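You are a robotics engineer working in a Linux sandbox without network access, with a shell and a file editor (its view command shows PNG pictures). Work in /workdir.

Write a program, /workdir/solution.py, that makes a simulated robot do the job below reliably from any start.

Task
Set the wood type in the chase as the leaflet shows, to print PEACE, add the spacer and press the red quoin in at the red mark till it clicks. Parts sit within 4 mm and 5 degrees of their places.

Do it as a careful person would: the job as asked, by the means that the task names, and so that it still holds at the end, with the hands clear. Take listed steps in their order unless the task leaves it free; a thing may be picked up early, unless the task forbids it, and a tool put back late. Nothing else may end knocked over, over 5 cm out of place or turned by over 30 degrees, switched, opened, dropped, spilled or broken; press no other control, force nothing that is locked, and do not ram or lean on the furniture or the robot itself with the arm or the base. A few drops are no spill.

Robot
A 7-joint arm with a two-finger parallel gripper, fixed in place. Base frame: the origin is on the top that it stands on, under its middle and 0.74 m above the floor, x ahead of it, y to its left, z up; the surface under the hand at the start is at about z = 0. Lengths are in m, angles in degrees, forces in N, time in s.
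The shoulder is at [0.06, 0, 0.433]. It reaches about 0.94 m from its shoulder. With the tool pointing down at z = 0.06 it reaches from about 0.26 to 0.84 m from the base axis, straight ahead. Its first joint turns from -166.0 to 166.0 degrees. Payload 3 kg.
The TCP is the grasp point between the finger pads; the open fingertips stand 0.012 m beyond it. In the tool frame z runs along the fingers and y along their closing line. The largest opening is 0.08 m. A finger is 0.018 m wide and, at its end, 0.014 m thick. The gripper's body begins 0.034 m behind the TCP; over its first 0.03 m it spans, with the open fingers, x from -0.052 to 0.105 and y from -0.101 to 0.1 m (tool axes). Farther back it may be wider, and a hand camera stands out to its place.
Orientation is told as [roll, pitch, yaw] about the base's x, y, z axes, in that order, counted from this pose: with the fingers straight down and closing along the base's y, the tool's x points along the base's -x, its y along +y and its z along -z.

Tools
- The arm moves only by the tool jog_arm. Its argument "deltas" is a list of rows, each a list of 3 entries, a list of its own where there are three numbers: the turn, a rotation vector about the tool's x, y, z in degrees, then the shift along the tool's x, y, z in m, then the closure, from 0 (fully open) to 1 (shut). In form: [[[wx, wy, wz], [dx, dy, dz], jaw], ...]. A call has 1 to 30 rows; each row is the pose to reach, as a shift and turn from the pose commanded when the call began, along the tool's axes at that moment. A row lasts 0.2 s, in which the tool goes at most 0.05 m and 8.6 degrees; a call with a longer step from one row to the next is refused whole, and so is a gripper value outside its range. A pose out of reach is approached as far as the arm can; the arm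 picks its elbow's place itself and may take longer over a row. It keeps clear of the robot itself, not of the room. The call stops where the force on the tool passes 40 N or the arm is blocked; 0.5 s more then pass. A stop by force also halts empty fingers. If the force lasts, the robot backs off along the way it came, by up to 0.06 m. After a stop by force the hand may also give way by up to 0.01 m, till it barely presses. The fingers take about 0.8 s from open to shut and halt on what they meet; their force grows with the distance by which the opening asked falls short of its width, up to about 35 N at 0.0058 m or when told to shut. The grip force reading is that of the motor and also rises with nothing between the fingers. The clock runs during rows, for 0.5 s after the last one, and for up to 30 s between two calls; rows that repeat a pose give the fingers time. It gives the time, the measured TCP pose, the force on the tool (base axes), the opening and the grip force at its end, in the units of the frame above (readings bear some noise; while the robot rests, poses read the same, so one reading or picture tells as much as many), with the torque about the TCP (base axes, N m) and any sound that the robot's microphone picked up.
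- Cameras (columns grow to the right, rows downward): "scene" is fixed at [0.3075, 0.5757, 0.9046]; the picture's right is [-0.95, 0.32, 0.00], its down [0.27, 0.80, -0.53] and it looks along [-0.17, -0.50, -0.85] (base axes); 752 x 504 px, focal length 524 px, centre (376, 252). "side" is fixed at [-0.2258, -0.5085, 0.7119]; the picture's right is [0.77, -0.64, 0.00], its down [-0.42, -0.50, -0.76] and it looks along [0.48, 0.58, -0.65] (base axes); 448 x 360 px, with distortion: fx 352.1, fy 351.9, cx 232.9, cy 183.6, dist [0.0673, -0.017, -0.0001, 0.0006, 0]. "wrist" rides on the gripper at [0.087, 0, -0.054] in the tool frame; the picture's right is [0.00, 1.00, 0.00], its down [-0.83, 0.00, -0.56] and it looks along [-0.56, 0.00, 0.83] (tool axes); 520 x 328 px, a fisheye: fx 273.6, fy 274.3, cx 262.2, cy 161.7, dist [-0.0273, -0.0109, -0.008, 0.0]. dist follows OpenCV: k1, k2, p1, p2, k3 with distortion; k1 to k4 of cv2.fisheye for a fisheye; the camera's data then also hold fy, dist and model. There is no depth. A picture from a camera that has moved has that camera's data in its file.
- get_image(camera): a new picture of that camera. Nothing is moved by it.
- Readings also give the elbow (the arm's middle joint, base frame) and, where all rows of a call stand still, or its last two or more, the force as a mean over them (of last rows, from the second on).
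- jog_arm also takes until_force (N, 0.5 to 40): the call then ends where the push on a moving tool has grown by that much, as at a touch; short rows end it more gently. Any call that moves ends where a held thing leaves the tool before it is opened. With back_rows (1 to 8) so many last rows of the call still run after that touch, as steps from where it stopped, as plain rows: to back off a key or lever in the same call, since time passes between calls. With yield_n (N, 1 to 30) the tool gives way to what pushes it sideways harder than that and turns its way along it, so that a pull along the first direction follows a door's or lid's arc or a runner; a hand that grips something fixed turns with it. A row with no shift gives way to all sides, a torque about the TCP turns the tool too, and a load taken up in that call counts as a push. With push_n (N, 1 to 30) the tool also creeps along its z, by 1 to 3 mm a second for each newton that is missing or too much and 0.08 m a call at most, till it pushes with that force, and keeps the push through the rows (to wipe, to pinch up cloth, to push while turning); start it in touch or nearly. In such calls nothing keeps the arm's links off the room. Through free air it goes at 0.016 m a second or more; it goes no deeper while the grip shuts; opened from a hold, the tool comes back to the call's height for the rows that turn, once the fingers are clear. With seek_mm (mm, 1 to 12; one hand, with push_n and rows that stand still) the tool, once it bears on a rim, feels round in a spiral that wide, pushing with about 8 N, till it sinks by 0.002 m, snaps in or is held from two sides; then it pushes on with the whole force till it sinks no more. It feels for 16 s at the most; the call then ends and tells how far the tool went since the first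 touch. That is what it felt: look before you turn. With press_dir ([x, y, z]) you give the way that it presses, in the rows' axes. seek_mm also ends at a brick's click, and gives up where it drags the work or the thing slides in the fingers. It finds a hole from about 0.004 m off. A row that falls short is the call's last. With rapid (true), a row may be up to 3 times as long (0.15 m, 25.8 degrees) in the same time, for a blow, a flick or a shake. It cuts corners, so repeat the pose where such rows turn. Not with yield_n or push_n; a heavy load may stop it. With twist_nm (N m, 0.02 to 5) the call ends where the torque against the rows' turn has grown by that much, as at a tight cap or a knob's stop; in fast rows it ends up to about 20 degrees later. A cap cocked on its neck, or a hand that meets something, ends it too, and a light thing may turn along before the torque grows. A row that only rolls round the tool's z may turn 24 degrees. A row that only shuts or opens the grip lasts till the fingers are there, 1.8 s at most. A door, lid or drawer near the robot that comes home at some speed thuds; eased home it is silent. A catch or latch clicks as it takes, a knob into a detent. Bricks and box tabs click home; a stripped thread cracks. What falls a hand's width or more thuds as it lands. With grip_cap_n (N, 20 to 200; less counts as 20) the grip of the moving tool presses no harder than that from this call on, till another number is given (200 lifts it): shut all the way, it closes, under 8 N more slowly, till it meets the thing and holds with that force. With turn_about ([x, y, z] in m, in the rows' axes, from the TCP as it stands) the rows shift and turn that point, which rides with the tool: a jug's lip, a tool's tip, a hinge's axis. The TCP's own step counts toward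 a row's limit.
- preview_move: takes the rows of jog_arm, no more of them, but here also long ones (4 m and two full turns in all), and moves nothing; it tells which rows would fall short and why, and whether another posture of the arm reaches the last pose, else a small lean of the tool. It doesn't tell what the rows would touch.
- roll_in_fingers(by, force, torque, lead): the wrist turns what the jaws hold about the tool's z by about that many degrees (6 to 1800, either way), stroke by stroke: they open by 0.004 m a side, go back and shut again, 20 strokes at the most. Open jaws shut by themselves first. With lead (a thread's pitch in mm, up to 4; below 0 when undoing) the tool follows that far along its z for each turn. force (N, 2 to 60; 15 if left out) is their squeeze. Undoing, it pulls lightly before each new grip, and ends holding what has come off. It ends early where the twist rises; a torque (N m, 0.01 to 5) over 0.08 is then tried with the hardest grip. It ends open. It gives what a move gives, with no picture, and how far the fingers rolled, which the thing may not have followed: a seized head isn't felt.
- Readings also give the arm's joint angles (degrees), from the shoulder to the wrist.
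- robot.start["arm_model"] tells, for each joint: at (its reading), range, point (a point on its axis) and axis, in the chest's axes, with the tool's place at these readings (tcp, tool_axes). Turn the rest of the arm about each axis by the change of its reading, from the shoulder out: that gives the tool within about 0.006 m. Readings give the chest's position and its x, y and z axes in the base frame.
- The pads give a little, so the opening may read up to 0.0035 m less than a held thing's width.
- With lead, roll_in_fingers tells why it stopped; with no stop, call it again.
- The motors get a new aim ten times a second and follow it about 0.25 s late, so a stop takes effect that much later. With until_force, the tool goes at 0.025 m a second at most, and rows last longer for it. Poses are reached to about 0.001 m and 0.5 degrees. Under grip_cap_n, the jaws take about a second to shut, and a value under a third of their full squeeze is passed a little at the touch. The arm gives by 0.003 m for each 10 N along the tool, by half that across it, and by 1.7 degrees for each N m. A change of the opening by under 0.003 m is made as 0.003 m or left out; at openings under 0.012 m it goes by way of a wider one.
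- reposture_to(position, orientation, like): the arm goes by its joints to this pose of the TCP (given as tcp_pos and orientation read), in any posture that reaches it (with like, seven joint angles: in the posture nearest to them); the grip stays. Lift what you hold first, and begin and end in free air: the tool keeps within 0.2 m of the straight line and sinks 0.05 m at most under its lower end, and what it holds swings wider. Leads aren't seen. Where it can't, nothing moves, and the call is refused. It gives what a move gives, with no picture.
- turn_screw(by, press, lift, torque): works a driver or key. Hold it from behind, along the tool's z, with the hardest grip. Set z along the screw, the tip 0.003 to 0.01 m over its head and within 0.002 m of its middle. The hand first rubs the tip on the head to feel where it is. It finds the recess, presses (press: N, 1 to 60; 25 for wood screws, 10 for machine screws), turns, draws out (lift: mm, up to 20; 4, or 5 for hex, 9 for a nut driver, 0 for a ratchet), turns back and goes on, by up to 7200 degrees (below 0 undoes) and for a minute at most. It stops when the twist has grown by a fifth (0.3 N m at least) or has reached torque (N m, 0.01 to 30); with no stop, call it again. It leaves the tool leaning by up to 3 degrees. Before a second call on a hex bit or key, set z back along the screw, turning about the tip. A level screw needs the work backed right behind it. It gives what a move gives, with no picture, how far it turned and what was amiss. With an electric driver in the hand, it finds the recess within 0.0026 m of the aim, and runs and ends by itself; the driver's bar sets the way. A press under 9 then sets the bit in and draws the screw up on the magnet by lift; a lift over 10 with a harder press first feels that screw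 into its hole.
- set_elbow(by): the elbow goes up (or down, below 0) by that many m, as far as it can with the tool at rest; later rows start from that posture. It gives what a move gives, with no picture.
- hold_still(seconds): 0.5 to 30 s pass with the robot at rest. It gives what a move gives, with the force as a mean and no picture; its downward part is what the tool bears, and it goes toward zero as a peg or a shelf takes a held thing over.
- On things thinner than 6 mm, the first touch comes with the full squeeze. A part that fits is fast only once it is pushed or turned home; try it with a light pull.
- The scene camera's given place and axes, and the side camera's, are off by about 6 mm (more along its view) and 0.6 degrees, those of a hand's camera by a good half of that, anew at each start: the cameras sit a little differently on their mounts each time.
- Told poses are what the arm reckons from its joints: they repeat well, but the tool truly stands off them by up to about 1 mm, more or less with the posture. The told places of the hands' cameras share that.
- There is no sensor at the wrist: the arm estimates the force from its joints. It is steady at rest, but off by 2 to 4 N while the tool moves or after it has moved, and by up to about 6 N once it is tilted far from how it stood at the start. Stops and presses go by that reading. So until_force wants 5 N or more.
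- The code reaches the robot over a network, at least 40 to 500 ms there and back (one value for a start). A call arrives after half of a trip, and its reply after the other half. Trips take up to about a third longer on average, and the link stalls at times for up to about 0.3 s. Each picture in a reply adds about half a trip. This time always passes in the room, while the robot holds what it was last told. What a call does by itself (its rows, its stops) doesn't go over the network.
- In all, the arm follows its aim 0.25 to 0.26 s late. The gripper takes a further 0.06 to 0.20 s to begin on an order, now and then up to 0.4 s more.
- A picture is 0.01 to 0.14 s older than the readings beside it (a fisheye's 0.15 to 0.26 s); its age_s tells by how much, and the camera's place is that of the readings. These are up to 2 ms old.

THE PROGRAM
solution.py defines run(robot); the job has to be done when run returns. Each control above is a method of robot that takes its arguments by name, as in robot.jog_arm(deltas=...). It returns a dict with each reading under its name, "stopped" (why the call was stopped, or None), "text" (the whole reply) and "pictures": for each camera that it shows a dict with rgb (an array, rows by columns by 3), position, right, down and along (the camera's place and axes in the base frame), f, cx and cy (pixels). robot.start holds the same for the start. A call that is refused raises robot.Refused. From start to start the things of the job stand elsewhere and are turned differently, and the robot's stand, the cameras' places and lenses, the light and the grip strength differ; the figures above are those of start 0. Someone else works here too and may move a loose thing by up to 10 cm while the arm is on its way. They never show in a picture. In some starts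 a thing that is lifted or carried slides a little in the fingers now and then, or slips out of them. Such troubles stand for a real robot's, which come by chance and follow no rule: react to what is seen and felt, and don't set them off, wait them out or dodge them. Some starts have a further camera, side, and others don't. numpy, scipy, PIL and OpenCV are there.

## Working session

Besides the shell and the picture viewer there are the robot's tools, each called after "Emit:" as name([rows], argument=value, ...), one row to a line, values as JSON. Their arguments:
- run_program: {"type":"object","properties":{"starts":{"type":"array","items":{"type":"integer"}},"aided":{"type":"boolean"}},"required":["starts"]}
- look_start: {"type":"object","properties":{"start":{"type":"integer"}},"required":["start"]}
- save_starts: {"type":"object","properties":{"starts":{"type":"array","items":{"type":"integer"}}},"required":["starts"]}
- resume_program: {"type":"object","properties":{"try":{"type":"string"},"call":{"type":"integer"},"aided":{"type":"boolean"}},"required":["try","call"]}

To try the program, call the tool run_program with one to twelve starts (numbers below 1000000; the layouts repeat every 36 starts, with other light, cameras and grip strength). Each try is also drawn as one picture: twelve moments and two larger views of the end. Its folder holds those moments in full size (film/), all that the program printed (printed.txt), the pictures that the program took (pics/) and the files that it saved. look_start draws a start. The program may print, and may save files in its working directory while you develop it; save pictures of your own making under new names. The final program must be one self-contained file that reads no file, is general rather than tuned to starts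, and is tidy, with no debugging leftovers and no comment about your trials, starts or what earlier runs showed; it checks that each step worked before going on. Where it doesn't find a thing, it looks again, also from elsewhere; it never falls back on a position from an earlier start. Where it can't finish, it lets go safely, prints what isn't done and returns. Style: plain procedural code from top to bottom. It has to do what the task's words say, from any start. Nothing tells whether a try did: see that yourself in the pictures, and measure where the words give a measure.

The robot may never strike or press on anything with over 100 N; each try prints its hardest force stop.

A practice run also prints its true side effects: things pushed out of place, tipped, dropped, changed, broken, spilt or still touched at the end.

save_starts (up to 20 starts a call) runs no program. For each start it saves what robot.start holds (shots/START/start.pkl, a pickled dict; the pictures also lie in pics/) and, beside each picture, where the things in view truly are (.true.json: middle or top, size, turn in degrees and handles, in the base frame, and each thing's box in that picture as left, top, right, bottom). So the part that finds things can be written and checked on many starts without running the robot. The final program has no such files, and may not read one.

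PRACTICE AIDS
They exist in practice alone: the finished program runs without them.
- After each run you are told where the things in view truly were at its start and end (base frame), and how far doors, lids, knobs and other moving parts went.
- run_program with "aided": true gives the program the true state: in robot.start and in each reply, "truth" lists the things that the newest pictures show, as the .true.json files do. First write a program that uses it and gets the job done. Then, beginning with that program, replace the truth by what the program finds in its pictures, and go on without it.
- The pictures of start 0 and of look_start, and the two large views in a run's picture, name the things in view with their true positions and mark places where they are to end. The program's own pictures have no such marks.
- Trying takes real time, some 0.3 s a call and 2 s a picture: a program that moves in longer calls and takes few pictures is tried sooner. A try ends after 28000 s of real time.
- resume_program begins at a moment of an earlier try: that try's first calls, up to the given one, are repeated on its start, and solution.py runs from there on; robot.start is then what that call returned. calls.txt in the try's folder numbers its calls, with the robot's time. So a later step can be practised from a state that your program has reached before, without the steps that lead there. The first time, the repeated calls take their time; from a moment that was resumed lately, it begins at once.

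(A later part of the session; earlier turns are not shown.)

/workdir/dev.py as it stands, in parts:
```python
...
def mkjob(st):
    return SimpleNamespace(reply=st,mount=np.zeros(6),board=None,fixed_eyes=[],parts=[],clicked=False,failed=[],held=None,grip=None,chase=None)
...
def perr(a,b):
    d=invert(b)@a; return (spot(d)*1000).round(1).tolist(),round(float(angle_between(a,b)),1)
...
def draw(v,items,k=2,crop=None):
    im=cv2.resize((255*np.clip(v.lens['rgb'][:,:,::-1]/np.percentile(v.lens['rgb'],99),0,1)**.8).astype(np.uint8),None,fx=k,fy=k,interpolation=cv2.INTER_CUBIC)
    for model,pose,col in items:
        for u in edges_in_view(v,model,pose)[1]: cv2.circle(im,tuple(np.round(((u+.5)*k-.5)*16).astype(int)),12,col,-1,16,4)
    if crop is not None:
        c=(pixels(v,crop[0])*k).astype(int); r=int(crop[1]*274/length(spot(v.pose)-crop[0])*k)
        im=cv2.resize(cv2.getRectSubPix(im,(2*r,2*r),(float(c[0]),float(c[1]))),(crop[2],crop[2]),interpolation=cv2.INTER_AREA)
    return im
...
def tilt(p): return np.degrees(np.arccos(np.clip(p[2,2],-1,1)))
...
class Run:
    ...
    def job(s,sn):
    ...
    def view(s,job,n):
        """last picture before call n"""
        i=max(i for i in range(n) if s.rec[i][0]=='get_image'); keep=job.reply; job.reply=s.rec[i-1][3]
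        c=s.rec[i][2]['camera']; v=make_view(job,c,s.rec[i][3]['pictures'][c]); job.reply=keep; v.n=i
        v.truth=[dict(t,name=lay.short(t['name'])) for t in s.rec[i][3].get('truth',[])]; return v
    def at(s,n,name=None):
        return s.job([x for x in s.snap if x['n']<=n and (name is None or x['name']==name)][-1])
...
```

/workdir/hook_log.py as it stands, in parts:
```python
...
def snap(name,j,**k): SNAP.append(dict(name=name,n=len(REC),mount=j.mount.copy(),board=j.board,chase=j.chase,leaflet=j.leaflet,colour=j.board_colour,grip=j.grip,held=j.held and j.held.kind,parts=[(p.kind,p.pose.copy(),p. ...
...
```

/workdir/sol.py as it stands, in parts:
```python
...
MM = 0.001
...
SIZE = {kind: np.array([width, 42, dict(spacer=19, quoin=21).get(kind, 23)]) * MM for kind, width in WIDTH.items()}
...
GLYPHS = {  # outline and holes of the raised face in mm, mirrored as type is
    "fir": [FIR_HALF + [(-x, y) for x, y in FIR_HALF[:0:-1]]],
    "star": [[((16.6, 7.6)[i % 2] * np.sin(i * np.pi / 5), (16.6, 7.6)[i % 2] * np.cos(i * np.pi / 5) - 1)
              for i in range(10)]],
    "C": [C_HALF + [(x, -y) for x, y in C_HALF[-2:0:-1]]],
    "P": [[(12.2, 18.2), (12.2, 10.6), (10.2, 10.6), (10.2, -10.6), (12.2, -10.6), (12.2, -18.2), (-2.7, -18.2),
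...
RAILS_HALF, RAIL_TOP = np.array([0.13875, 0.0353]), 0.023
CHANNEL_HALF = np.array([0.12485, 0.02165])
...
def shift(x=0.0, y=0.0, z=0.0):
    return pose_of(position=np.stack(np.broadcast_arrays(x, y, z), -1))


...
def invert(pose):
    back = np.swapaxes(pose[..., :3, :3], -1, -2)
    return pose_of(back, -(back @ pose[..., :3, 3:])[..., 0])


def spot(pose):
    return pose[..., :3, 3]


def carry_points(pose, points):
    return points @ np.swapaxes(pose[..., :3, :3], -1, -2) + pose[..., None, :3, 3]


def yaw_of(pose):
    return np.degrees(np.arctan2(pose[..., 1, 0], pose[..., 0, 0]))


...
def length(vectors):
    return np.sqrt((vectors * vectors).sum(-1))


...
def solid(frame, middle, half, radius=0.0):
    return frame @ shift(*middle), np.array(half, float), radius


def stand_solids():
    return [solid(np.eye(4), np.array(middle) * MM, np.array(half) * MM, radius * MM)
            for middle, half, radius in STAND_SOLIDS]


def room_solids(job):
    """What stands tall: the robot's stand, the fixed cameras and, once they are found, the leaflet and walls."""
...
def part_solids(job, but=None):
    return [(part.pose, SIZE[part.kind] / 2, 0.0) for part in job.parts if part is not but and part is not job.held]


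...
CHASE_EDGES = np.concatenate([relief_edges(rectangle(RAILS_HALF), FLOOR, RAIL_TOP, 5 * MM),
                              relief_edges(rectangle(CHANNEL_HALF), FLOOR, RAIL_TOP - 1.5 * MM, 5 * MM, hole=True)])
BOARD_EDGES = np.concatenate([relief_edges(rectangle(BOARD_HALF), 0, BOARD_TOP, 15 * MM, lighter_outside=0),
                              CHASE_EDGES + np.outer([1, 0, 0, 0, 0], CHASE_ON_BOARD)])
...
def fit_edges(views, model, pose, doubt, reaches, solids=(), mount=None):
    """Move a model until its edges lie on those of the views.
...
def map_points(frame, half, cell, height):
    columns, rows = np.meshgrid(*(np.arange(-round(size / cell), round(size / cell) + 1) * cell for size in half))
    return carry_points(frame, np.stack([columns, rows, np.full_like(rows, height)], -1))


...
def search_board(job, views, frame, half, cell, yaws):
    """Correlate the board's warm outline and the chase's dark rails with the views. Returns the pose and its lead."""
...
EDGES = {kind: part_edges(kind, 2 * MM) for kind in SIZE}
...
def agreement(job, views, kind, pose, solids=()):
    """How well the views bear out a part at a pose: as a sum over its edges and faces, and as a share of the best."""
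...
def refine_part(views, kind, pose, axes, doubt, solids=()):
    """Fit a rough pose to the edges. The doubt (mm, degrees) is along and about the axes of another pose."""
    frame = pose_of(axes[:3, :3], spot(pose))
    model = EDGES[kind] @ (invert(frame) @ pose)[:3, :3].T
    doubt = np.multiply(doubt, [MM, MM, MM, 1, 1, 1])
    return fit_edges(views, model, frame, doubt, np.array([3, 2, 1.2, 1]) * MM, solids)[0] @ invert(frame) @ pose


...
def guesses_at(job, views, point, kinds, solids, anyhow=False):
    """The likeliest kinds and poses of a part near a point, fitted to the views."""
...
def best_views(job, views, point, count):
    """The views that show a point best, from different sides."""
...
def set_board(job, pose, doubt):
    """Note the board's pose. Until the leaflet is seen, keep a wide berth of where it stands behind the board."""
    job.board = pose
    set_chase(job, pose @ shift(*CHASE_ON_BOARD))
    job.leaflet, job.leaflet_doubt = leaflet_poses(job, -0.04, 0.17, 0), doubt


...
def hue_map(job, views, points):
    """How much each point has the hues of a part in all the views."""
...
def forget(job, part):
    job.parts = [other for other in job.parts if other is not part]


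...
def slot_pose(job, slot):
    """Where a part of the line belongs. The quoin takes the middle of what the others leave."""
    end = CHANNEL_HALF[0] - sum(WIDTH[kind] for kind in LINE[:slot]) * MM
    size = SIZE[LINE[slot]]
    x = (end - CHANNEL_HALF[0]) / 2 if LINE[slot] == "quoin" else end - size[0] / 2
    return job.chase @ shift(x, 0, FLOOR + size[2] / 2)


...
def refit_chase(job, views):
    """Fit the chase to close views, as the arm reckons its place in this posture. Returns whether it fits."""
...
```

```bash
cd /workdir && cat > t16.py <<'EOF'
from dev import *
R=Run('024_start38'); job=R.at(336,'inspect'); E=[p for p in job.parts if p.kind=='E' and not p.placed][0]
print([(p.kind,p.placed,(spot(invert(job.chase)@p.pose)*1000).round(1).tolist()) for p in job.parts])
I=[i for i in range(330,346) if R.rec[i][0]=='get_image']; print(I)
views=[R.view(job,i+1) for i in I]; forget(job,E); ims=[]
for k in range(1,len(views)+1):
    c0=job.chase.copy(); ok=refit_chase(job,views[:k]); print(ok,perr(job.chase,c0))
    point=spot(E.pose); V=best_views(job,views[:k],point,4); print([v.n for v in V])
    G=guesses_at(job,V,point,list(GLYPHS),room_solids(job)+part_solids(job))
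    for g in sorted(G,key=lambda g:-g.score)[:5]: print('  ',g.kind,(spot(invert(job.chase)@g.pose)*1000).round(1),round(yaw_of(invert(job.chase)@g.pose)),round(tilt(g.pose)),round(g.score,3),round(g.quality,2))
    print('  slot',agreement(job,V,'E',refine_part(V,'E',slot_pose(job,5),job.chase,[2,1,.5,0,0,2]),room_solids(job)+part_solids(job)))
    ims.append(draw(views[k-1],[(EDGES['E'],slot_pose(job,5),(0,255,0)),(CHASE_EDGES,job.chase,(255,0,255))],3,(point,.07,420)))
cv2.imwrite('v/a.png',np.hstack(ims))
EOF
python3 t16.py; grep -n "refit_chase" runs/024_start38/log.txt | tail -5
```

```text
[('star', False, [-85.3, 183.3, 17.2]), ('R', False, [215.1, 125.3, 19.8]), ('N', False, [-214.9, -10.7, 19.8]), ('quoin', False, [380.1, -21.9, 9.8]), ('spacer', False, [367.4, 93.7, 14.7]), ('fir', True, [108.5, -0.7, 23.7]), ('P', True, [79.3, -0.1, 24.1]), ('E', True, [51.2, 0.1, 23.9]), ('P', False, [183.5, 130.3, 22.3]), ('A', True, [21.8, -0.2, 24.0]), ('C', True, [-10.0, 0.3, 23.9]), ('E', False, [-37.0, 0.0, 25.2])]
[336, 341, 345]
True ([-0.5, -0.2, 0.1], 0.0)
[336]
   E [-37.7   0.2  23.7] 1 0 0.109 0.29
   E [-40.9  -0.7  33.7] 1 0 0.08 0.21
   P [-37.4   0.1  23.7] 2 0 0.059 0.18
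   E [-37.7   0.1  23.7] -179 0 0.056 0.15
   C [-35.7   0.2  23.7] 0 0 0.052 0.16
  slot (np.float64(0.12258797738475204), np.float64(0.32820447235638345))
True ([1.6, -0.2, 0.5], 0.0)
[341, 336]
   E [-39.3   0.1  23.2] 1 0 0.068 0.21
   P [-39.1  -0.7  23.2] 2 0 0.034 0.12
   E [-39.4  -0.7  23.2] -179 0 0.021 0.07
  slot (np.float64(0.0853526563066399), np.float64(0.25102488185196975))
True ([0.1, 0.2, -0.8], 0.2)
[341, 336, 345]
   E [-37.9  -0.1  24. ] 1 0 0.053 0.16
   N [-29.7  -1.9  24. ] 90 0 0.007 0.02
   N [-29.7  -1.9  24. ] -90 0 0.003 0.01
  slot (np.float64(0.07265622892717508), np.float64(0.21014678191411998))
79: refit_chase: True [-1.8, 0.8, -0.4] [0.0, 0.0, 0.0]
97:  refit_chase: True [0.7, 0.5, 0.1] [0.0, 0.0, -0.0]
100: refit_chase: True [-0.5, -0.2, 0.1] [0.0, 0.0, 0.0]
101: refit_chase: True [1.6, -0.2, 0.5] [0.0, 0.0, 0.0]
102: refit_chase: True [0.1, 0.2, -0.8] [0.0, 0.0, 0.2]
```

View /workdir/v/a.png

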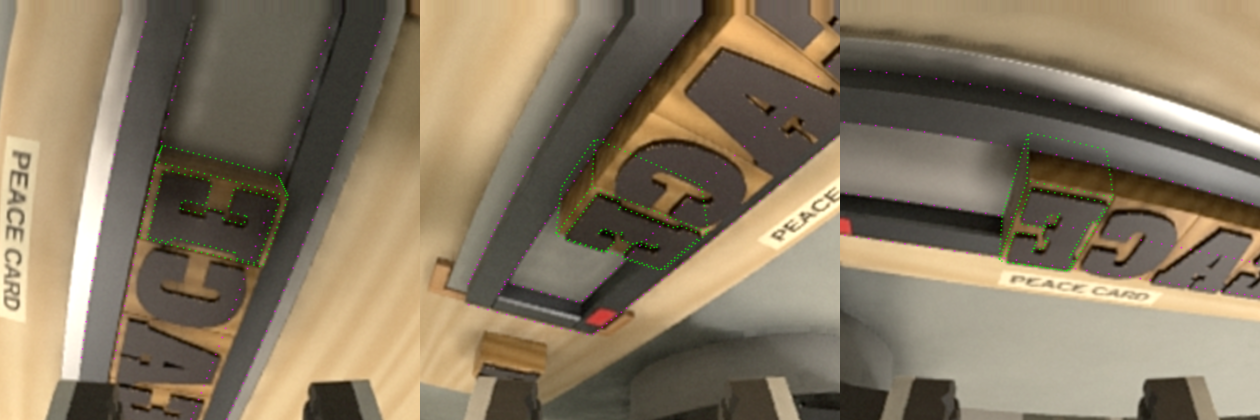

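```bash
cd /workdir && cat > t17.py <<'EOF'
from dev import *
def rails(job):
    mid,half=(RAILS_HALF+CHANNEL_HALF)/2,(RAILS_HALF-CHANNEL_HALF)/2
    return [solid(job.chase,(0,s*mid[1],0),(RAILS_HALF[0],half[1],RAIL_TOP)) for s in (-1,1)]+[solid(job.chase,(s*mid[0],0,0),(half[0],RAILS_HALF[1],RAIL_TOP)) for s in (-1,1)]
R=Run('024_start38'); job=R.at(336,'inspect'); E=[p for p in job.parts if p.kind=='E' and not p.placed][0]
I=[i for i in range(330,346) if R.rec[i][0]=='get_image']
views=[R.view(job,i+1) for i in I]; forget(job,E); point=spot(E.pose)
for k in range(1,4):
    refit_chase(job,views[:k]); V=best_views(job,views[:k],point,4)
    for extra in ([],rails(job)):
        S=room_solids(job)+part_solids(job)+extra
        G=guesses_at(job,V,point,list(GLYPHS),S); G.sort(key=lambda g:-g.score)
        print(k,len(extra),[(g.kind,round(float(g.score),3),round(float(g.quality),2)) for g in G[:3]], 'per view',[round(float(agreement(job,[v],'E',refine_part([v],'E',G[0].pose,job.chase,[1,1,1,0,0,0],S),S)[1]),2) for v in V])
for a,b in ((346,361),(361,406)):
    views=[R.view(job,i+1) for i in range(a,b) if R.rec[i][0]=='get_image' and R.rec[i][2]['camera']=='wrist']
    P=map_points(job.chase,np.array([.17,.07]),3*MM,.022); H=hue_map(job,views,P); H0=H.copy()
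    for part in job.parts: H[(np.abs(carry_points(invert(part.pose), P)) < SIZE[part.kind] / 2 + 8 * MM).all(-1)] = 0
    S=cv2.GaussianBlur(H,(0,0),3.5); print(S[length(P-point)<.02].max())
    cv2.imwrite(f'v/h{a}.png',cv2.resize(np.vstack([H0,S])*255,None,fx=5,fy=5,interpolation=0))
cv2.imwrite('v/a.png',np.hstack([cv2.imread('v/h346.png'),cv2.imread('v/h361.png')]))
EOF
python3 t17.py; cat > t18.py <<'EOF'
from dev import *
R=Run('024_start46'); job=R.job(R.snap[0]); J2=R.at(170,'inspect>')
print('mount',job.mount*1000,J2.mount*1000,perr(job.board,J2.board))
st=R.rec[0][3]; j=mkjob(st); j.lens=job.lens; j.wrist_camera=job.wrist_camera
first=[R.view(j,i+1) for i in range(1,46) if R.rec[i][0]=='get_image']; print([v.n for v in first])
fixed=[v for v in first if R.rec[v.n][2]['camera']!='wrist' or v.n<8]
pose,lead=search_board(j,fixed,shift(.35),(.8,1.),8*MM,np.arange(0,360,3)); print(perr(pose,J2.board),lead)
close=first[len(fixed):]; set_board(j,pose,.05)
p=search_board(j,close[:3],j.board,(.48,.25),3*MM,np.arange(-6,6.1))[0]; print('3 views',perr(p,J2.board))
p8=search_board(j,close,j.board,(.48,.25),3*MM,np.arange(-6,6.1))[0]; print('8 views',perr(p8,J2.board))
for start in (p,p8):
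    j.mount=np.zeros(6)
    for v in close: v.pose=v.told
    q,m,share=fit_edges(close,BOARD_EDGES,start,[.01,.01,0,0,0,2],np.array([8,6,4,3,2,2])*MM,stand_solids(),j.mount); print(perr(q,J2.board),(m*1000).round(1),share)
cv2.imwrite('v/b.png',np.vstack([np.hstack([draw(v,[(BOARD_EDGES,job.board,(0,255,0))],1) for v in close[i:i+2]]) for i in (0,2)]))
EOF
python3 t18.py
```

```text
1 0 [('E', 0.109, 0.29), ('E', 0.08, 0.21), ('P', 0.059, 0.18)] per view [0.33]
1 4 [('E', 0.109, 0.29), ('E', 0.08, 0.21), ('P', 0.059, 0.18)] per view [0.33]
2 0 [('E', 0.068, 0.21), ('P', 0.034, 0.12), ('E', 0.021, 0.07)] per view [0.21, 0.33]
2 4 [('E', 0.067, 0.22), ('P', 0.035, 0.12), ('E', 0.023, 0.07)] per view [0.24, 0.33]
3 0 [('E', 0.053, 0.16), ('N', 0.007, 0.02), ('N', 0.003, 0.01)] per view [0.22, 0.33, 0.27]
3 4 [('E', 0.059, 0.19), ('N', 0.004, 0.01), ('N', -0.0, -0.0)] per view [0.25, 0.33, 0.38]
0.17404659015346646
0.14507703071307
mount [ 0.91547066 -0.22027313  4.03179587  1.45507786  5.53402319  2.15339373] [ 3.49564692 -3.38292679 -0.64371296  7.29371535  3.51784379  2.42719172] ([-4.4, -7.2, 0.0], 0.1)
[2, 4, 6, 10, 13, 19, 24, 30, 36, 40, 45]
([2.7, -1.7, 0.0], 0.1) 2.07737672246678
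3 views ([-3.3, -7.7, 0.0], 0.1)
8 views ([-3.3, -1.7, 0.0], 0.1)
([-4.4, -7.2, 0.0], 0.1) [ 0.9 -0.2  4.   1.5  5.5  2.2] 0.6524363949978439
([-0.0, -0.1, 0.0], 0.1) [ 2.8 -3.6 -0.8  6.9  5.1  2.1] 0.9249028916702633[ WARN:0@5.295] global loadsave.cpp:1063 imwrite_ Unsupported depth image for selected encoder is fallbacked to CV_8U.
```

View /workdir/v/a.png

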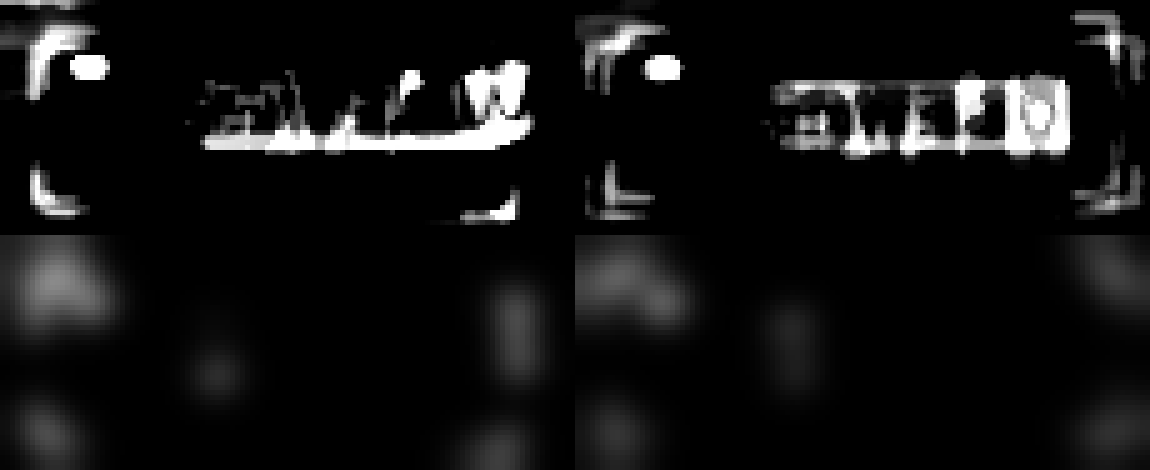

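```bash
cd /workdir && ls && wc -l src/*.py && cat build.py && cat src/e_look.py
```

```text
base.py
build.py
cache
cal1.py
dev.py
dump.py
dump2.py
e1.py
e2.py
e3.py
e4.py
e5.py
e6.py
e7.py
ed.py
exp.py
fake.py
geo.py
geom11.pkl
glyph.py
hook_data.py
hook_exp.py
hook_log.py
hook_rec.py
kin.py
lay.py
lg.sh
log.txt
mont.py
o13
pics
runs
shots
sm.sh
sol.py
solution.py
src
src_ctx2
src_ctx3
start0
t0.py
t1.py
t10.py
t11.py
t12.py
t13.py
t14.py
t15.py
t16.py
t17.py
t18.py
t2.py
t3.py
t4.py
t5.py
t6.py
t7.py
t8.py
t9.py
v
x11.npy
  175 src/a_model.py
  220 src/b_arm.py
  212 src/c_camera.py
  226 src/d_parts.py
  220 src/e_look.py
  222 src/f_plan.py
  235 src/g_hand.py
  174 src/h_job.py
 1684 total
import glob,sys
s=''.join(open(f).read() for f in sorted(glob.glob('/workdir/src/*.py')))
open('/workdir/sol.py','w').write(s.rstrip()+'\n')
extra=''.join(open(f).read() for f in sys.argv[1:])
open('/workdir/solution.py','w').write(s.rstrip()+'\n'+('\n\n'+extra if extra else ''))
# ---------------------------------------------------------------- choosing views
def view_worth(job, eyes, points, distance):
    """How well cameras at these poses would show each point, and the directions that they see it from."""
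    at = project(job.lens, carry_points(invert(eyes), points)) - [job.lens["cx"], job.lens["cy"]]
    inside = np.clip(np.minimum(0.8 - length(at) / job.lens["f"], 0.2 - at[..., 1] / job.lens["f"]) * 12, 0, 1)
    inside *= np.clip((job.lens["cy"] + at[..., 1]) / 25, 0, 1)
    sight = spot(eyes)[:, None] - points
    near = np.minimum(1, distance / length(sight)) ** 2
    steep = np.interp(unit(sight)[..., 2], [0.35, 0.65, 0.94, 1], [0, 1, 1, 0.4])
    return inside * near * steep * ~hidden(spot(eyes), points, room_solids(job)), unit(sight)


def look_at(job, points, distance, views):
    """Add the wrist view to a list that adds most to what those views show of the points."""
    aims = points[np.unique(np.linspace(0, len(points) - 1, 15).astype(int))]
    index, bearing, tilt, away = grid(np.arange(len(aims)), np.arange(0, 360, 30 if len(aims) > 1 else 15),
                                      [-24, -10, 4, 18], np.array([0.95, 1.2, 1.7][:2 + (len(aims) == 1)]) * distance)
    focus = carry_points(job.wrist_camera, away[:, None] * unit(np.array([0, -0.12, 1])))
    tools = pose_of(position=aims[index]) @ turn(Z, bearing) @ DOWN @ turn(Y, tilt) @ pose_of(position=-focus)
    joints, strain, gap = check_ways(tools[:, None], job.reply["gripper_width"], all_solids(job))
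    able = gap > 0.012
    joints, strain = joints[able, 0], strain[able]
    worth, sight = view_worth(job, tools[able] @ job.wrist_camera, points, distance)
    for view in views:
        had, direction = view_worth(job, view.pose[None], points, distance)
        worth *= 1 - had * (0.5 + 0.45 * np.exp(5 * ((sight * direction).sum(-1) - 1)))
    effort = strain / 8 + length((joints - joint_angles(job)) * [1, 1, 1, 1, 0.5, 0.5, 0.3]) / 600
    for choice in np.argsort(-worth.sum(1) / (1 + effort))[:40:5]:
        if travel(job, joints[choice]):
            views.append(take_view(job))
            return


def best_views(job, views, point, count):
    """The views that show a point best, from different sides."""
    worth, sight = view_worth(job, np.array([view.pose for view in views]), point[None], 0.1)
    worth, chosen = worth[:, 0] + [1e-3 * seen_by(view, point[None], room_solids(job))[0] for view in views], []
    while len(chosen) < count and worth.max() > 0:
        chosen.append(worth.argmax())
        worth *= 1 - np.exp(8 * (sight[:, 0] @ sight[chosen[-1], 0] - 1))
        worth[chosen] = 0
    return [views[i] for i in chosen]


# ---------------------------------------------------------------- surveying the bench
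def board_area(job, margin):
    """Points that cover the board and the table around it."""
    x, y = grid(np.linspace(-1, 1, 21) * (BOARD_HALF[0] + margin), np.linspace(-BOARD_HALF[1] - margin, 0.17, 9))
    return carry_points(job.board, np.c_[x, y, np.full_like(x, 0.02)])


def leaflet_poses(job, x, foot, yaw):
    return job.board @ flat(x, foot, yaw) @ turn(X, 90 - LEAFLET_LEAN) @ shift(y=LEAFLET_HALF[1])


def set_chase(job, pose):
    for part in job.parts:
        if part.placed:
            part.pose = pose @ invert(job.chase) @ part.pose
    job.chase = pose


def set_board(job, pose, doubt):
    """Note the board's pose. Until the leaflet is seen, keep a wide berth of where it stands behind the board."""
    job.board = pose
    set_chase(job, pose @ shift(*CHASE_ON_BOARD))
    job.leaflet, job.leaflet_doubt = leaflet_poses(job, -0.04, 0.17, 0), doubt


def find_leaflet(job, views):
    """Place the leaflet's face where its outline meets the most edges."""
    model = relief_edges(rectangle(LEAFLET_HALF), 0, 0, 0.02, lighter_outside=0)
    x, foot, yaw = grid(np.arange(-0.2, 0.15, 0.007), np.arange(0.15, 0.25, 0.004), np.arange(-6, 6.1, 1.5))
    poses, score = leaflet_poses(job, x, foot, yaw), 0
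    for view in views:
        edges = np.ascontiguousarray(cues_of(job, view.colour, view.valid, 2)[..., :2])
        at, ahead = (pixels(view, carry_points(poses, model[::2, 0] + step * model[::2, 1])) for step in (0, 1e-4))
        score = score + (sample(edges, at) * doubled_direction(ahead - at)).sum((1, 2))
    pose, _, share = fit_edges(views, model, poses[score.argmax()], [6 * MM, 4 * MM, 4 * MM, 0.5, 1, 1],
                               np.array([6, 4, 3]) * MM, stand_solids())
    if share > 0.5:
        job.leaflet, job.leaflet_doubt = pose, 4 * MM


def fit_board(job, views, margin):
    """Look all over the board, fit it and the wrist camera's mount, and take its colour. Returns whether it fits."""
    for count in range(8):
        look_at(job, board_area(job, margin), 0.28, views)
        if count == 2 and views:
            set_board(job, search_board(job, views, job.board, (0.48, 0.25), 3 * MM, np.arange(-6, 6.1))[0], 0.02)
    if not views:
        return False
    pose, mount, share = fit_edges(views, BOARD_EDGES, job.board, [0.01, 0.01, 0, 0, 0, 2],
                                   np.array([8, 6, 4, 3, 2, 2]) * MM, stand_solids() + part_solids(job), job.mount)
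    if share < 0.55:
        return False
    job.mount = mount
    set_board(job, pose, 0.02)
    points = board_area(job, -0.01)
    points = points[beyond_board(job, points).max(1) < -0.005]
    colours = [sample(view.colour, pixels(view, points))[seen_by(view, points, all_solids(job))] for view in views]
    job.board_colour = np.median(np.concatenate(colours), 0).astype(np.float32)
    find_leaflet(job, views)
    return True


def find_board(job, views):
    """Find the board, starting from the given views and adding more from high up. Returns close views of it."""
    x, y = grid(np.arange(0.2, 0.8, 0.1), np.arange(-0.6, 0.61, 0.15))
    for _ in range(4):
        pose, lead = search_board(job, views, shift(0.35), (0.8, 1.0), 8 * MM, np.arange(0, 360, 3))
        if lead > 1.15:
            set_board(job, pose, 0.05)
            close_views = []
            if fit_board(job, close_views, 0.07):
                return close_views
        for _ in range(2):
            look_at(job, np.c_[x, y, np.zeros_like(x)], 0.55, views)
    raise Unfinished("the board with the chase was not found")


def hue_map(job, views, points):
    """How much each point has the hues of a part in all the views."""
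    total, weights = 0, 0.03
    for view in views:
        shown = seen_by(view, points, room_solids(job))
        hues = cues_of(job, sample(view.colour, pixels(view, points)), shown, 1)[..., INK:METAL] + 0.5
        weight = view_worth(job, view.pose[None], points.reshape(-1, 3), 0.28)[0].reshape(shown.shape) + 0.01
        weight *= cv2.erode(np.float32(shown), np.ones((3, 3)))
        total, weights = total + hues * weight[..., None], weights + weight
    ink, *hues = np.moveaxis(total / weights[..., None], -1, 0)
    coloured = np.max(hues, 0)
    off_chase = (np.abs(carry_points(invert(job.chase), points)[..., :2]) - PLATE_HALF).max(-1) > 0.008
    on_board = beyond_board(job, points).max(-1) < -0.01
    amid = np.maximum(cv2.dilate(ramp(coloured, 0.4, 0.9), np.ones((11, 11))), on_board)
    return np.minimum(ramp(coloured, 0.15, 0.6) + ramp(ink, 0.2, 0.5) * off_chase * amid, 1)


def part_at(job, views, point, kinds, anyhow=False):
    """The part that the views show at a point, with all the guesses at its kind and pose; None if there is none."""
    views, solids = best_views(job, views, point, 4), room_solids(job) + part_solids(job)
    guesses = guesses_at(job, views, point, kinds, solids, anyhow) if views else []
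    best = max(guesses, key=lambda guess: guess.score, default=None)
    if best and length((spot(best.pose) - point)[:2]) > 0.01:
        guesses += guesses_at(job, views, spot(best.pose), kinds, solids, anyhow)
    guesses = [guess for guess in guesses if guess.quality > 0.15
               and all(length(spot(guess.pose) - spot(other.pose)) > 0.014 for other in job.parts)]
    if not guesses:
        return None
    guesses.sort(key=lambda guess: -guess.score)
    return SimpleNamespace(**vars(guesses[0]), guesses=guesses, views=views, placed=False, named=False)


def find_coloured(job, views):
    """Add the wood type and the quoin where the views show them and they are not known yet."""
    points = map_points(job.board, BOARD_HALF + 0.2, 3 * MM, 0.022)
    blobs = hue_map(job, views, points)
    for _ in range(18):
        for part in job.parts:
            blobs[(np.abs(carry_points(invert(part.pose), points)) < SIZE[part.kind] / 2 + 8 * MM).all(-1)] = 0
        smooth = cv2.GaussianBlur(blobs, (0, 0), 3.5)
        if smooth.max() < 0.3:
            break
        point = points.reshape(-1, 3)[smooth.argmax()]
        blobs[length(points - point) < 0.018] = 0
        part = part_at(job, views, point, COLOURED)
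        job.parts += [part] if part else []


def find_spacer(job, views, area):
    """Add the spacer. Bare metal has no hue of its own, so its outline is tried all over the area."""
    points = map_points(job.board, BOARD_HALF + 0.2, 0.03, 0.022).reshape(-1, 3)
    points = points[length(points[:, None] - area).min(1) < 0.04]
    solids = room_solids(job) + part_solids(job)
    rough = []
    for point in points[gaps(pose_of(position=points)[:, None], np.zeros(3), np.zeros(1), solids) > 0]:
        showing = best_views(job, views, point, 3)
        rough += rough_guesses(job, showing, point, ["spacer"])[:1] if showing else []
    rough.sort(key=lambda entry: -entry[0])
    found = [part_at(job, views, spot(pose), ["spacer"]) for _, _, pose, _ in rough[:12]]
    job.parts += sorted(filter(None, found), key=lambda part: -part.score)[:1]


def name_parts(job):
    """Give each loose part the kind that fits it best, with no kind more often than the set has it.

    One that is left over and lies within another part was only seen twice.
    """
    loose = [part for part in job.parts if not part.placed]
    stock = LINE[len(job.parts) - len(loose):] + SPARES
    scores = np.array([[max((guess.score for guess in part.guesses if guess.kind == kind), default=0)
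                        for kind in stock] for part in loose]).reshape(-1, len(stock))
    for part in loose:
        part.named = False
    for row, column in zip(*linear_sum_assignment(scores, maximize=True)):
        if scores[row, column] > 0:
            guess = next(guess for guess in loose[row].guesses if guess.kind == stock[column])
            vars(loose[row]).update(vars(guess), named=True)
    for part in [part for part in loose if not part.named and len(job.parts) > 1]:
        if gaps(part.pose[None, None], SIZE[part.kind] / 2, np.zeros(1), part_solids(job, part))[0] < -2 * MM:
            forget(job, part)


def forget(job, part):
    job.parts = [other for other in job.parts if other is not part]


def list_parts(job, views, area):
    """Bring the list of parts up to date with fresh views of an area."""
    for part in job.parts:
        if not part.placed and length(area - spot(part.pose)).min() < 0.04:
            showing = best_views(job, views, spot(part.pose), 3)
            if not part.named or showing and agreement(job, showing, part.kind, part.pose)[1] < 0.15:
                forget(job, part)
    find_coloured(job, views)
    if all(part.kind != "spacer" for part in job.parts):
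        find_spacer(job, views, area)
    name_parts(job)
```

```bash
cd /workdir && cat src/h_job.py
```

```text
# ---------------------------------------------------------------- the job
def begin(robot):
    """The state of the job, which all steps share."""
    pictures = robot.start["pictures"]
    job = SimpleNamespace(robot=robot, reply=robot.start, opening=OPEN, lens=pictures["wrist"], mount=np.zeros(6),
                          board=None, chase=None, parts=[], held=None, grip=None, failed=[], clicked=False)
    job.fixed_eyes = [picture["position"] for camera, picture in pictures.items() if camera != "wrist"]
    job.wrist_camera = invert(tool_pose(job)) @ camera_pose(job.lens)
    job.home = joint_angles(job)
    return job


def survey(job):
    """Find the board and everything on it."""
    views = [take_view(job, camera) for camera in job.robot.start["pictures"]]
    list_parts(job, find_board(job, views), board_area(job, 0.07))


def search_near(job, point):
    x, y = grid(*[np.arange(-0.12, 0.121, 0.03)] * 2)
    area, views = np.c_[x + point[0], y + point[1], np.full_like(x, 0.02)][np.hypot(x, y) < 0.13], []
    for _ in range(4):
        look_at(job, area, 0.22, views)
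    if views:
        list_parts(job, views, area)


def search_widely(job):
    area, views = board_area(job, 0.18), []
    for _ in range(14):
        look_at(job, area, 0.24, views)
    if views:
        list_parts(job, views, area)


def is_plain(part):
    """Whether the views leave no doubt about a part: it fits well, and any other guess fits clearly worse."""
    rivals = [guess.score for guess in part.guesses if guess.kind != part.kind
              or angle_between(guess.pose, part.pose @ like_poses(part.kind)).min() > 8]
    simple = part.pose[2, 2] > 0.9999 and part.kind != "spacer"
    return part.quality > 0.3 and max(rivals, default=0) < 0.9 * part.score and (simple or len(part.views) > 1)


def inspect(job, part):
    """Look closely at where a part is thought to be, and note what is there in its stead."""
    kinds = [part.kind] if part.kind in ("spacer", "quoin") else list(GLYPHS)
    views, point, found = [], spot(part.pose), part
    for _ in range(3):
        look_at(job, point[None], 0.15, views)
        forget(job, found)
        if views and (np.abs(spot(invert(job.chase) @ part.pose))[:2] < RAILS_HALF).all():
            refit_chase(job, views)
        found = part_at(job, views, point, kinds) if views else None
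        if found:
            point = spot(found.pose)
            job.parts.append(found)
            if is_plain(found):
                break
    if views and (found is None or found.quality < 0.45 and not is_plain(found)):
        forget(job, found)
        leaning = part_at(job, views, point, kinds, anyhow=True)
        if leaning and leaning.quality > (found.quality + 0.12 if found else 0.25):
            found = leaning
        job.parts += [found] if found else []
    name_parts(job)
    return found


def locate(job, slot):
    """The part for a slot, freshly inspected. Where it is missing, look around its last place, then everywhere."""
    kind, last_place, searches = LINE[slot], None, 0
    for _ in range(12):
        known = [part for part in job.parts if part.kind == kind and part.named and not part.placed]
        if known:
            part = min(known, key=lambda part: length(spot(part.pose) - spot(slot_pose(job, slot))))
            last_place, found = spot(part.pose), inspect(job, part)
            if found and found.named and found.kind == kind:
                return found
            continue
        searches += 1
        if searches == 1 and last_place is not None:
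            search_near(job, last_place)
        elif searches <= 2:
            survey(job)
        elif searches <= 4:
            search_widely(job)
        else:
            break
    raise Unfinished(f"the {kind} was not found")


def make_room(job, slot, origin):
    """Where the robot's pedestal overhangs a slot, slide the board a little way out from under it."""
    if setting_cost(job, slot, np.zeros(2)) < GRAZE_COST:
        return
    steps = (job.board @ turn(Z, np.arange(0, 360, 15)))[:, :3, 0] * BOARD_SLIDE
    steps = np.r_[[spot(job.chase) - origin], steps]
    costs = [sum(setting_cost(job, later, (origin + share * step - spot(job.chase))[:2])
                 for later in range(slot, len(LINE)) for share in (1, 0.88)) for step in steps]
    if np.argmin(costs):
        slide_board(job, origin + steps[np.argmin(costs)])


def set_part(job, slot):
    """Work on one part, looking after each step, until it is seen to sit in its slot."""
    for _ in range(12):
        part = locate(job, slot)
        error = invert(slot_pose(job, slot)) @ part.pose
        (along, aside, up), askew = spot(error), angle_between(error, like_poses(part.kind)).min()
        if part.kind == "quoin":
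            if job.clicked:
                part.placed = True
                return
            if abs(along) < 5 * MM and abs(aside) < 3 * MM and up < 12 * MM and askew < 20:
                if press_quoin(job, part, slot):
                    continue
        elif abs(aside) < 3 * MM and abs(up) < 3 * MM and askew < 4.5 and along > -2 * CHANNEL_HALF[0]:
            if along > -2.5 * MM:
                part.placed = True
                return
            if push_home(job, part, slot):
                continue
        plan = plan_pick(job, part, slot)
        if plan is None:
            raise Unfinished(f"the hand cannot get at the {part.kind}")
        if pick(job, part, plan):
            deliver(job, slot)
    raise Unfinished(f"the {LINE[slot]} would not sit in its place")


def proofread(job):
    """Look along the finished line once more, to see that every part still sits in its place."""
    views, best = [], np.zeros(len(LINE))
    for _ in range(3):
        look_at(job, np.array([spot(slot_pose(job, slot)) for slot in range(len(LINE))]), 0.18, views)
    for view in views:
        refit_chase(job, [view])
        for slot, kind in enumerate(LINE):
            pose = refine_part([view], kind, slot_pose(job, slot), job.chase, [1.5, 1, 0.5, 0, 0, 1])
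            best[slot] = max(best[slot], agreement(job, [view], kind, pose)[1])
    if best.min() < 0.1:
        raise Unfinished(f"the {LINE[best.argmin()]} is no longer seen in its place")


def stand_clear(job):
    """Put down whatever is held, open the hand and take it well away."""
    if holding(job):
        under = BOARD_TOP - lowest(job.held.kind, tool_pose(job) @ invert(job.grip)) - 0.012
        creep(job, shift(z=under) @ tool_pose(job), 7, 3 * MM)
        let_go(job)
    if not travel(job, job.home):
        jog(job, shift(z=0.15) @ tool_pose(job), until_force=10)
    set_jaws(job, OPEN)


def run(robot):
    job = begin(robot)
    try:
        survey(job)
        origin = spot(job.chase)
        for slot in range(len(LINE)):
            make_room(job, slot, origin)
            set_part(job, slot)
        if length(spot(job.chase) - origin) > 6 * MM and not slide_board(job, origin):
            print("The board could not be slid back to where it lay.")
        proofread(job)
        print("PEACE is set, and the quoin has clicked home.")
    except (Unfinished, robot.Refused) as reason:
        left = LINE[sum(part.placed for part in job.parts):]
        print(f"Not done: {reason}." + f" Still to be set: {', '.join(left)}." * bool(left))
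    finally:
        stand_clear(job)
```

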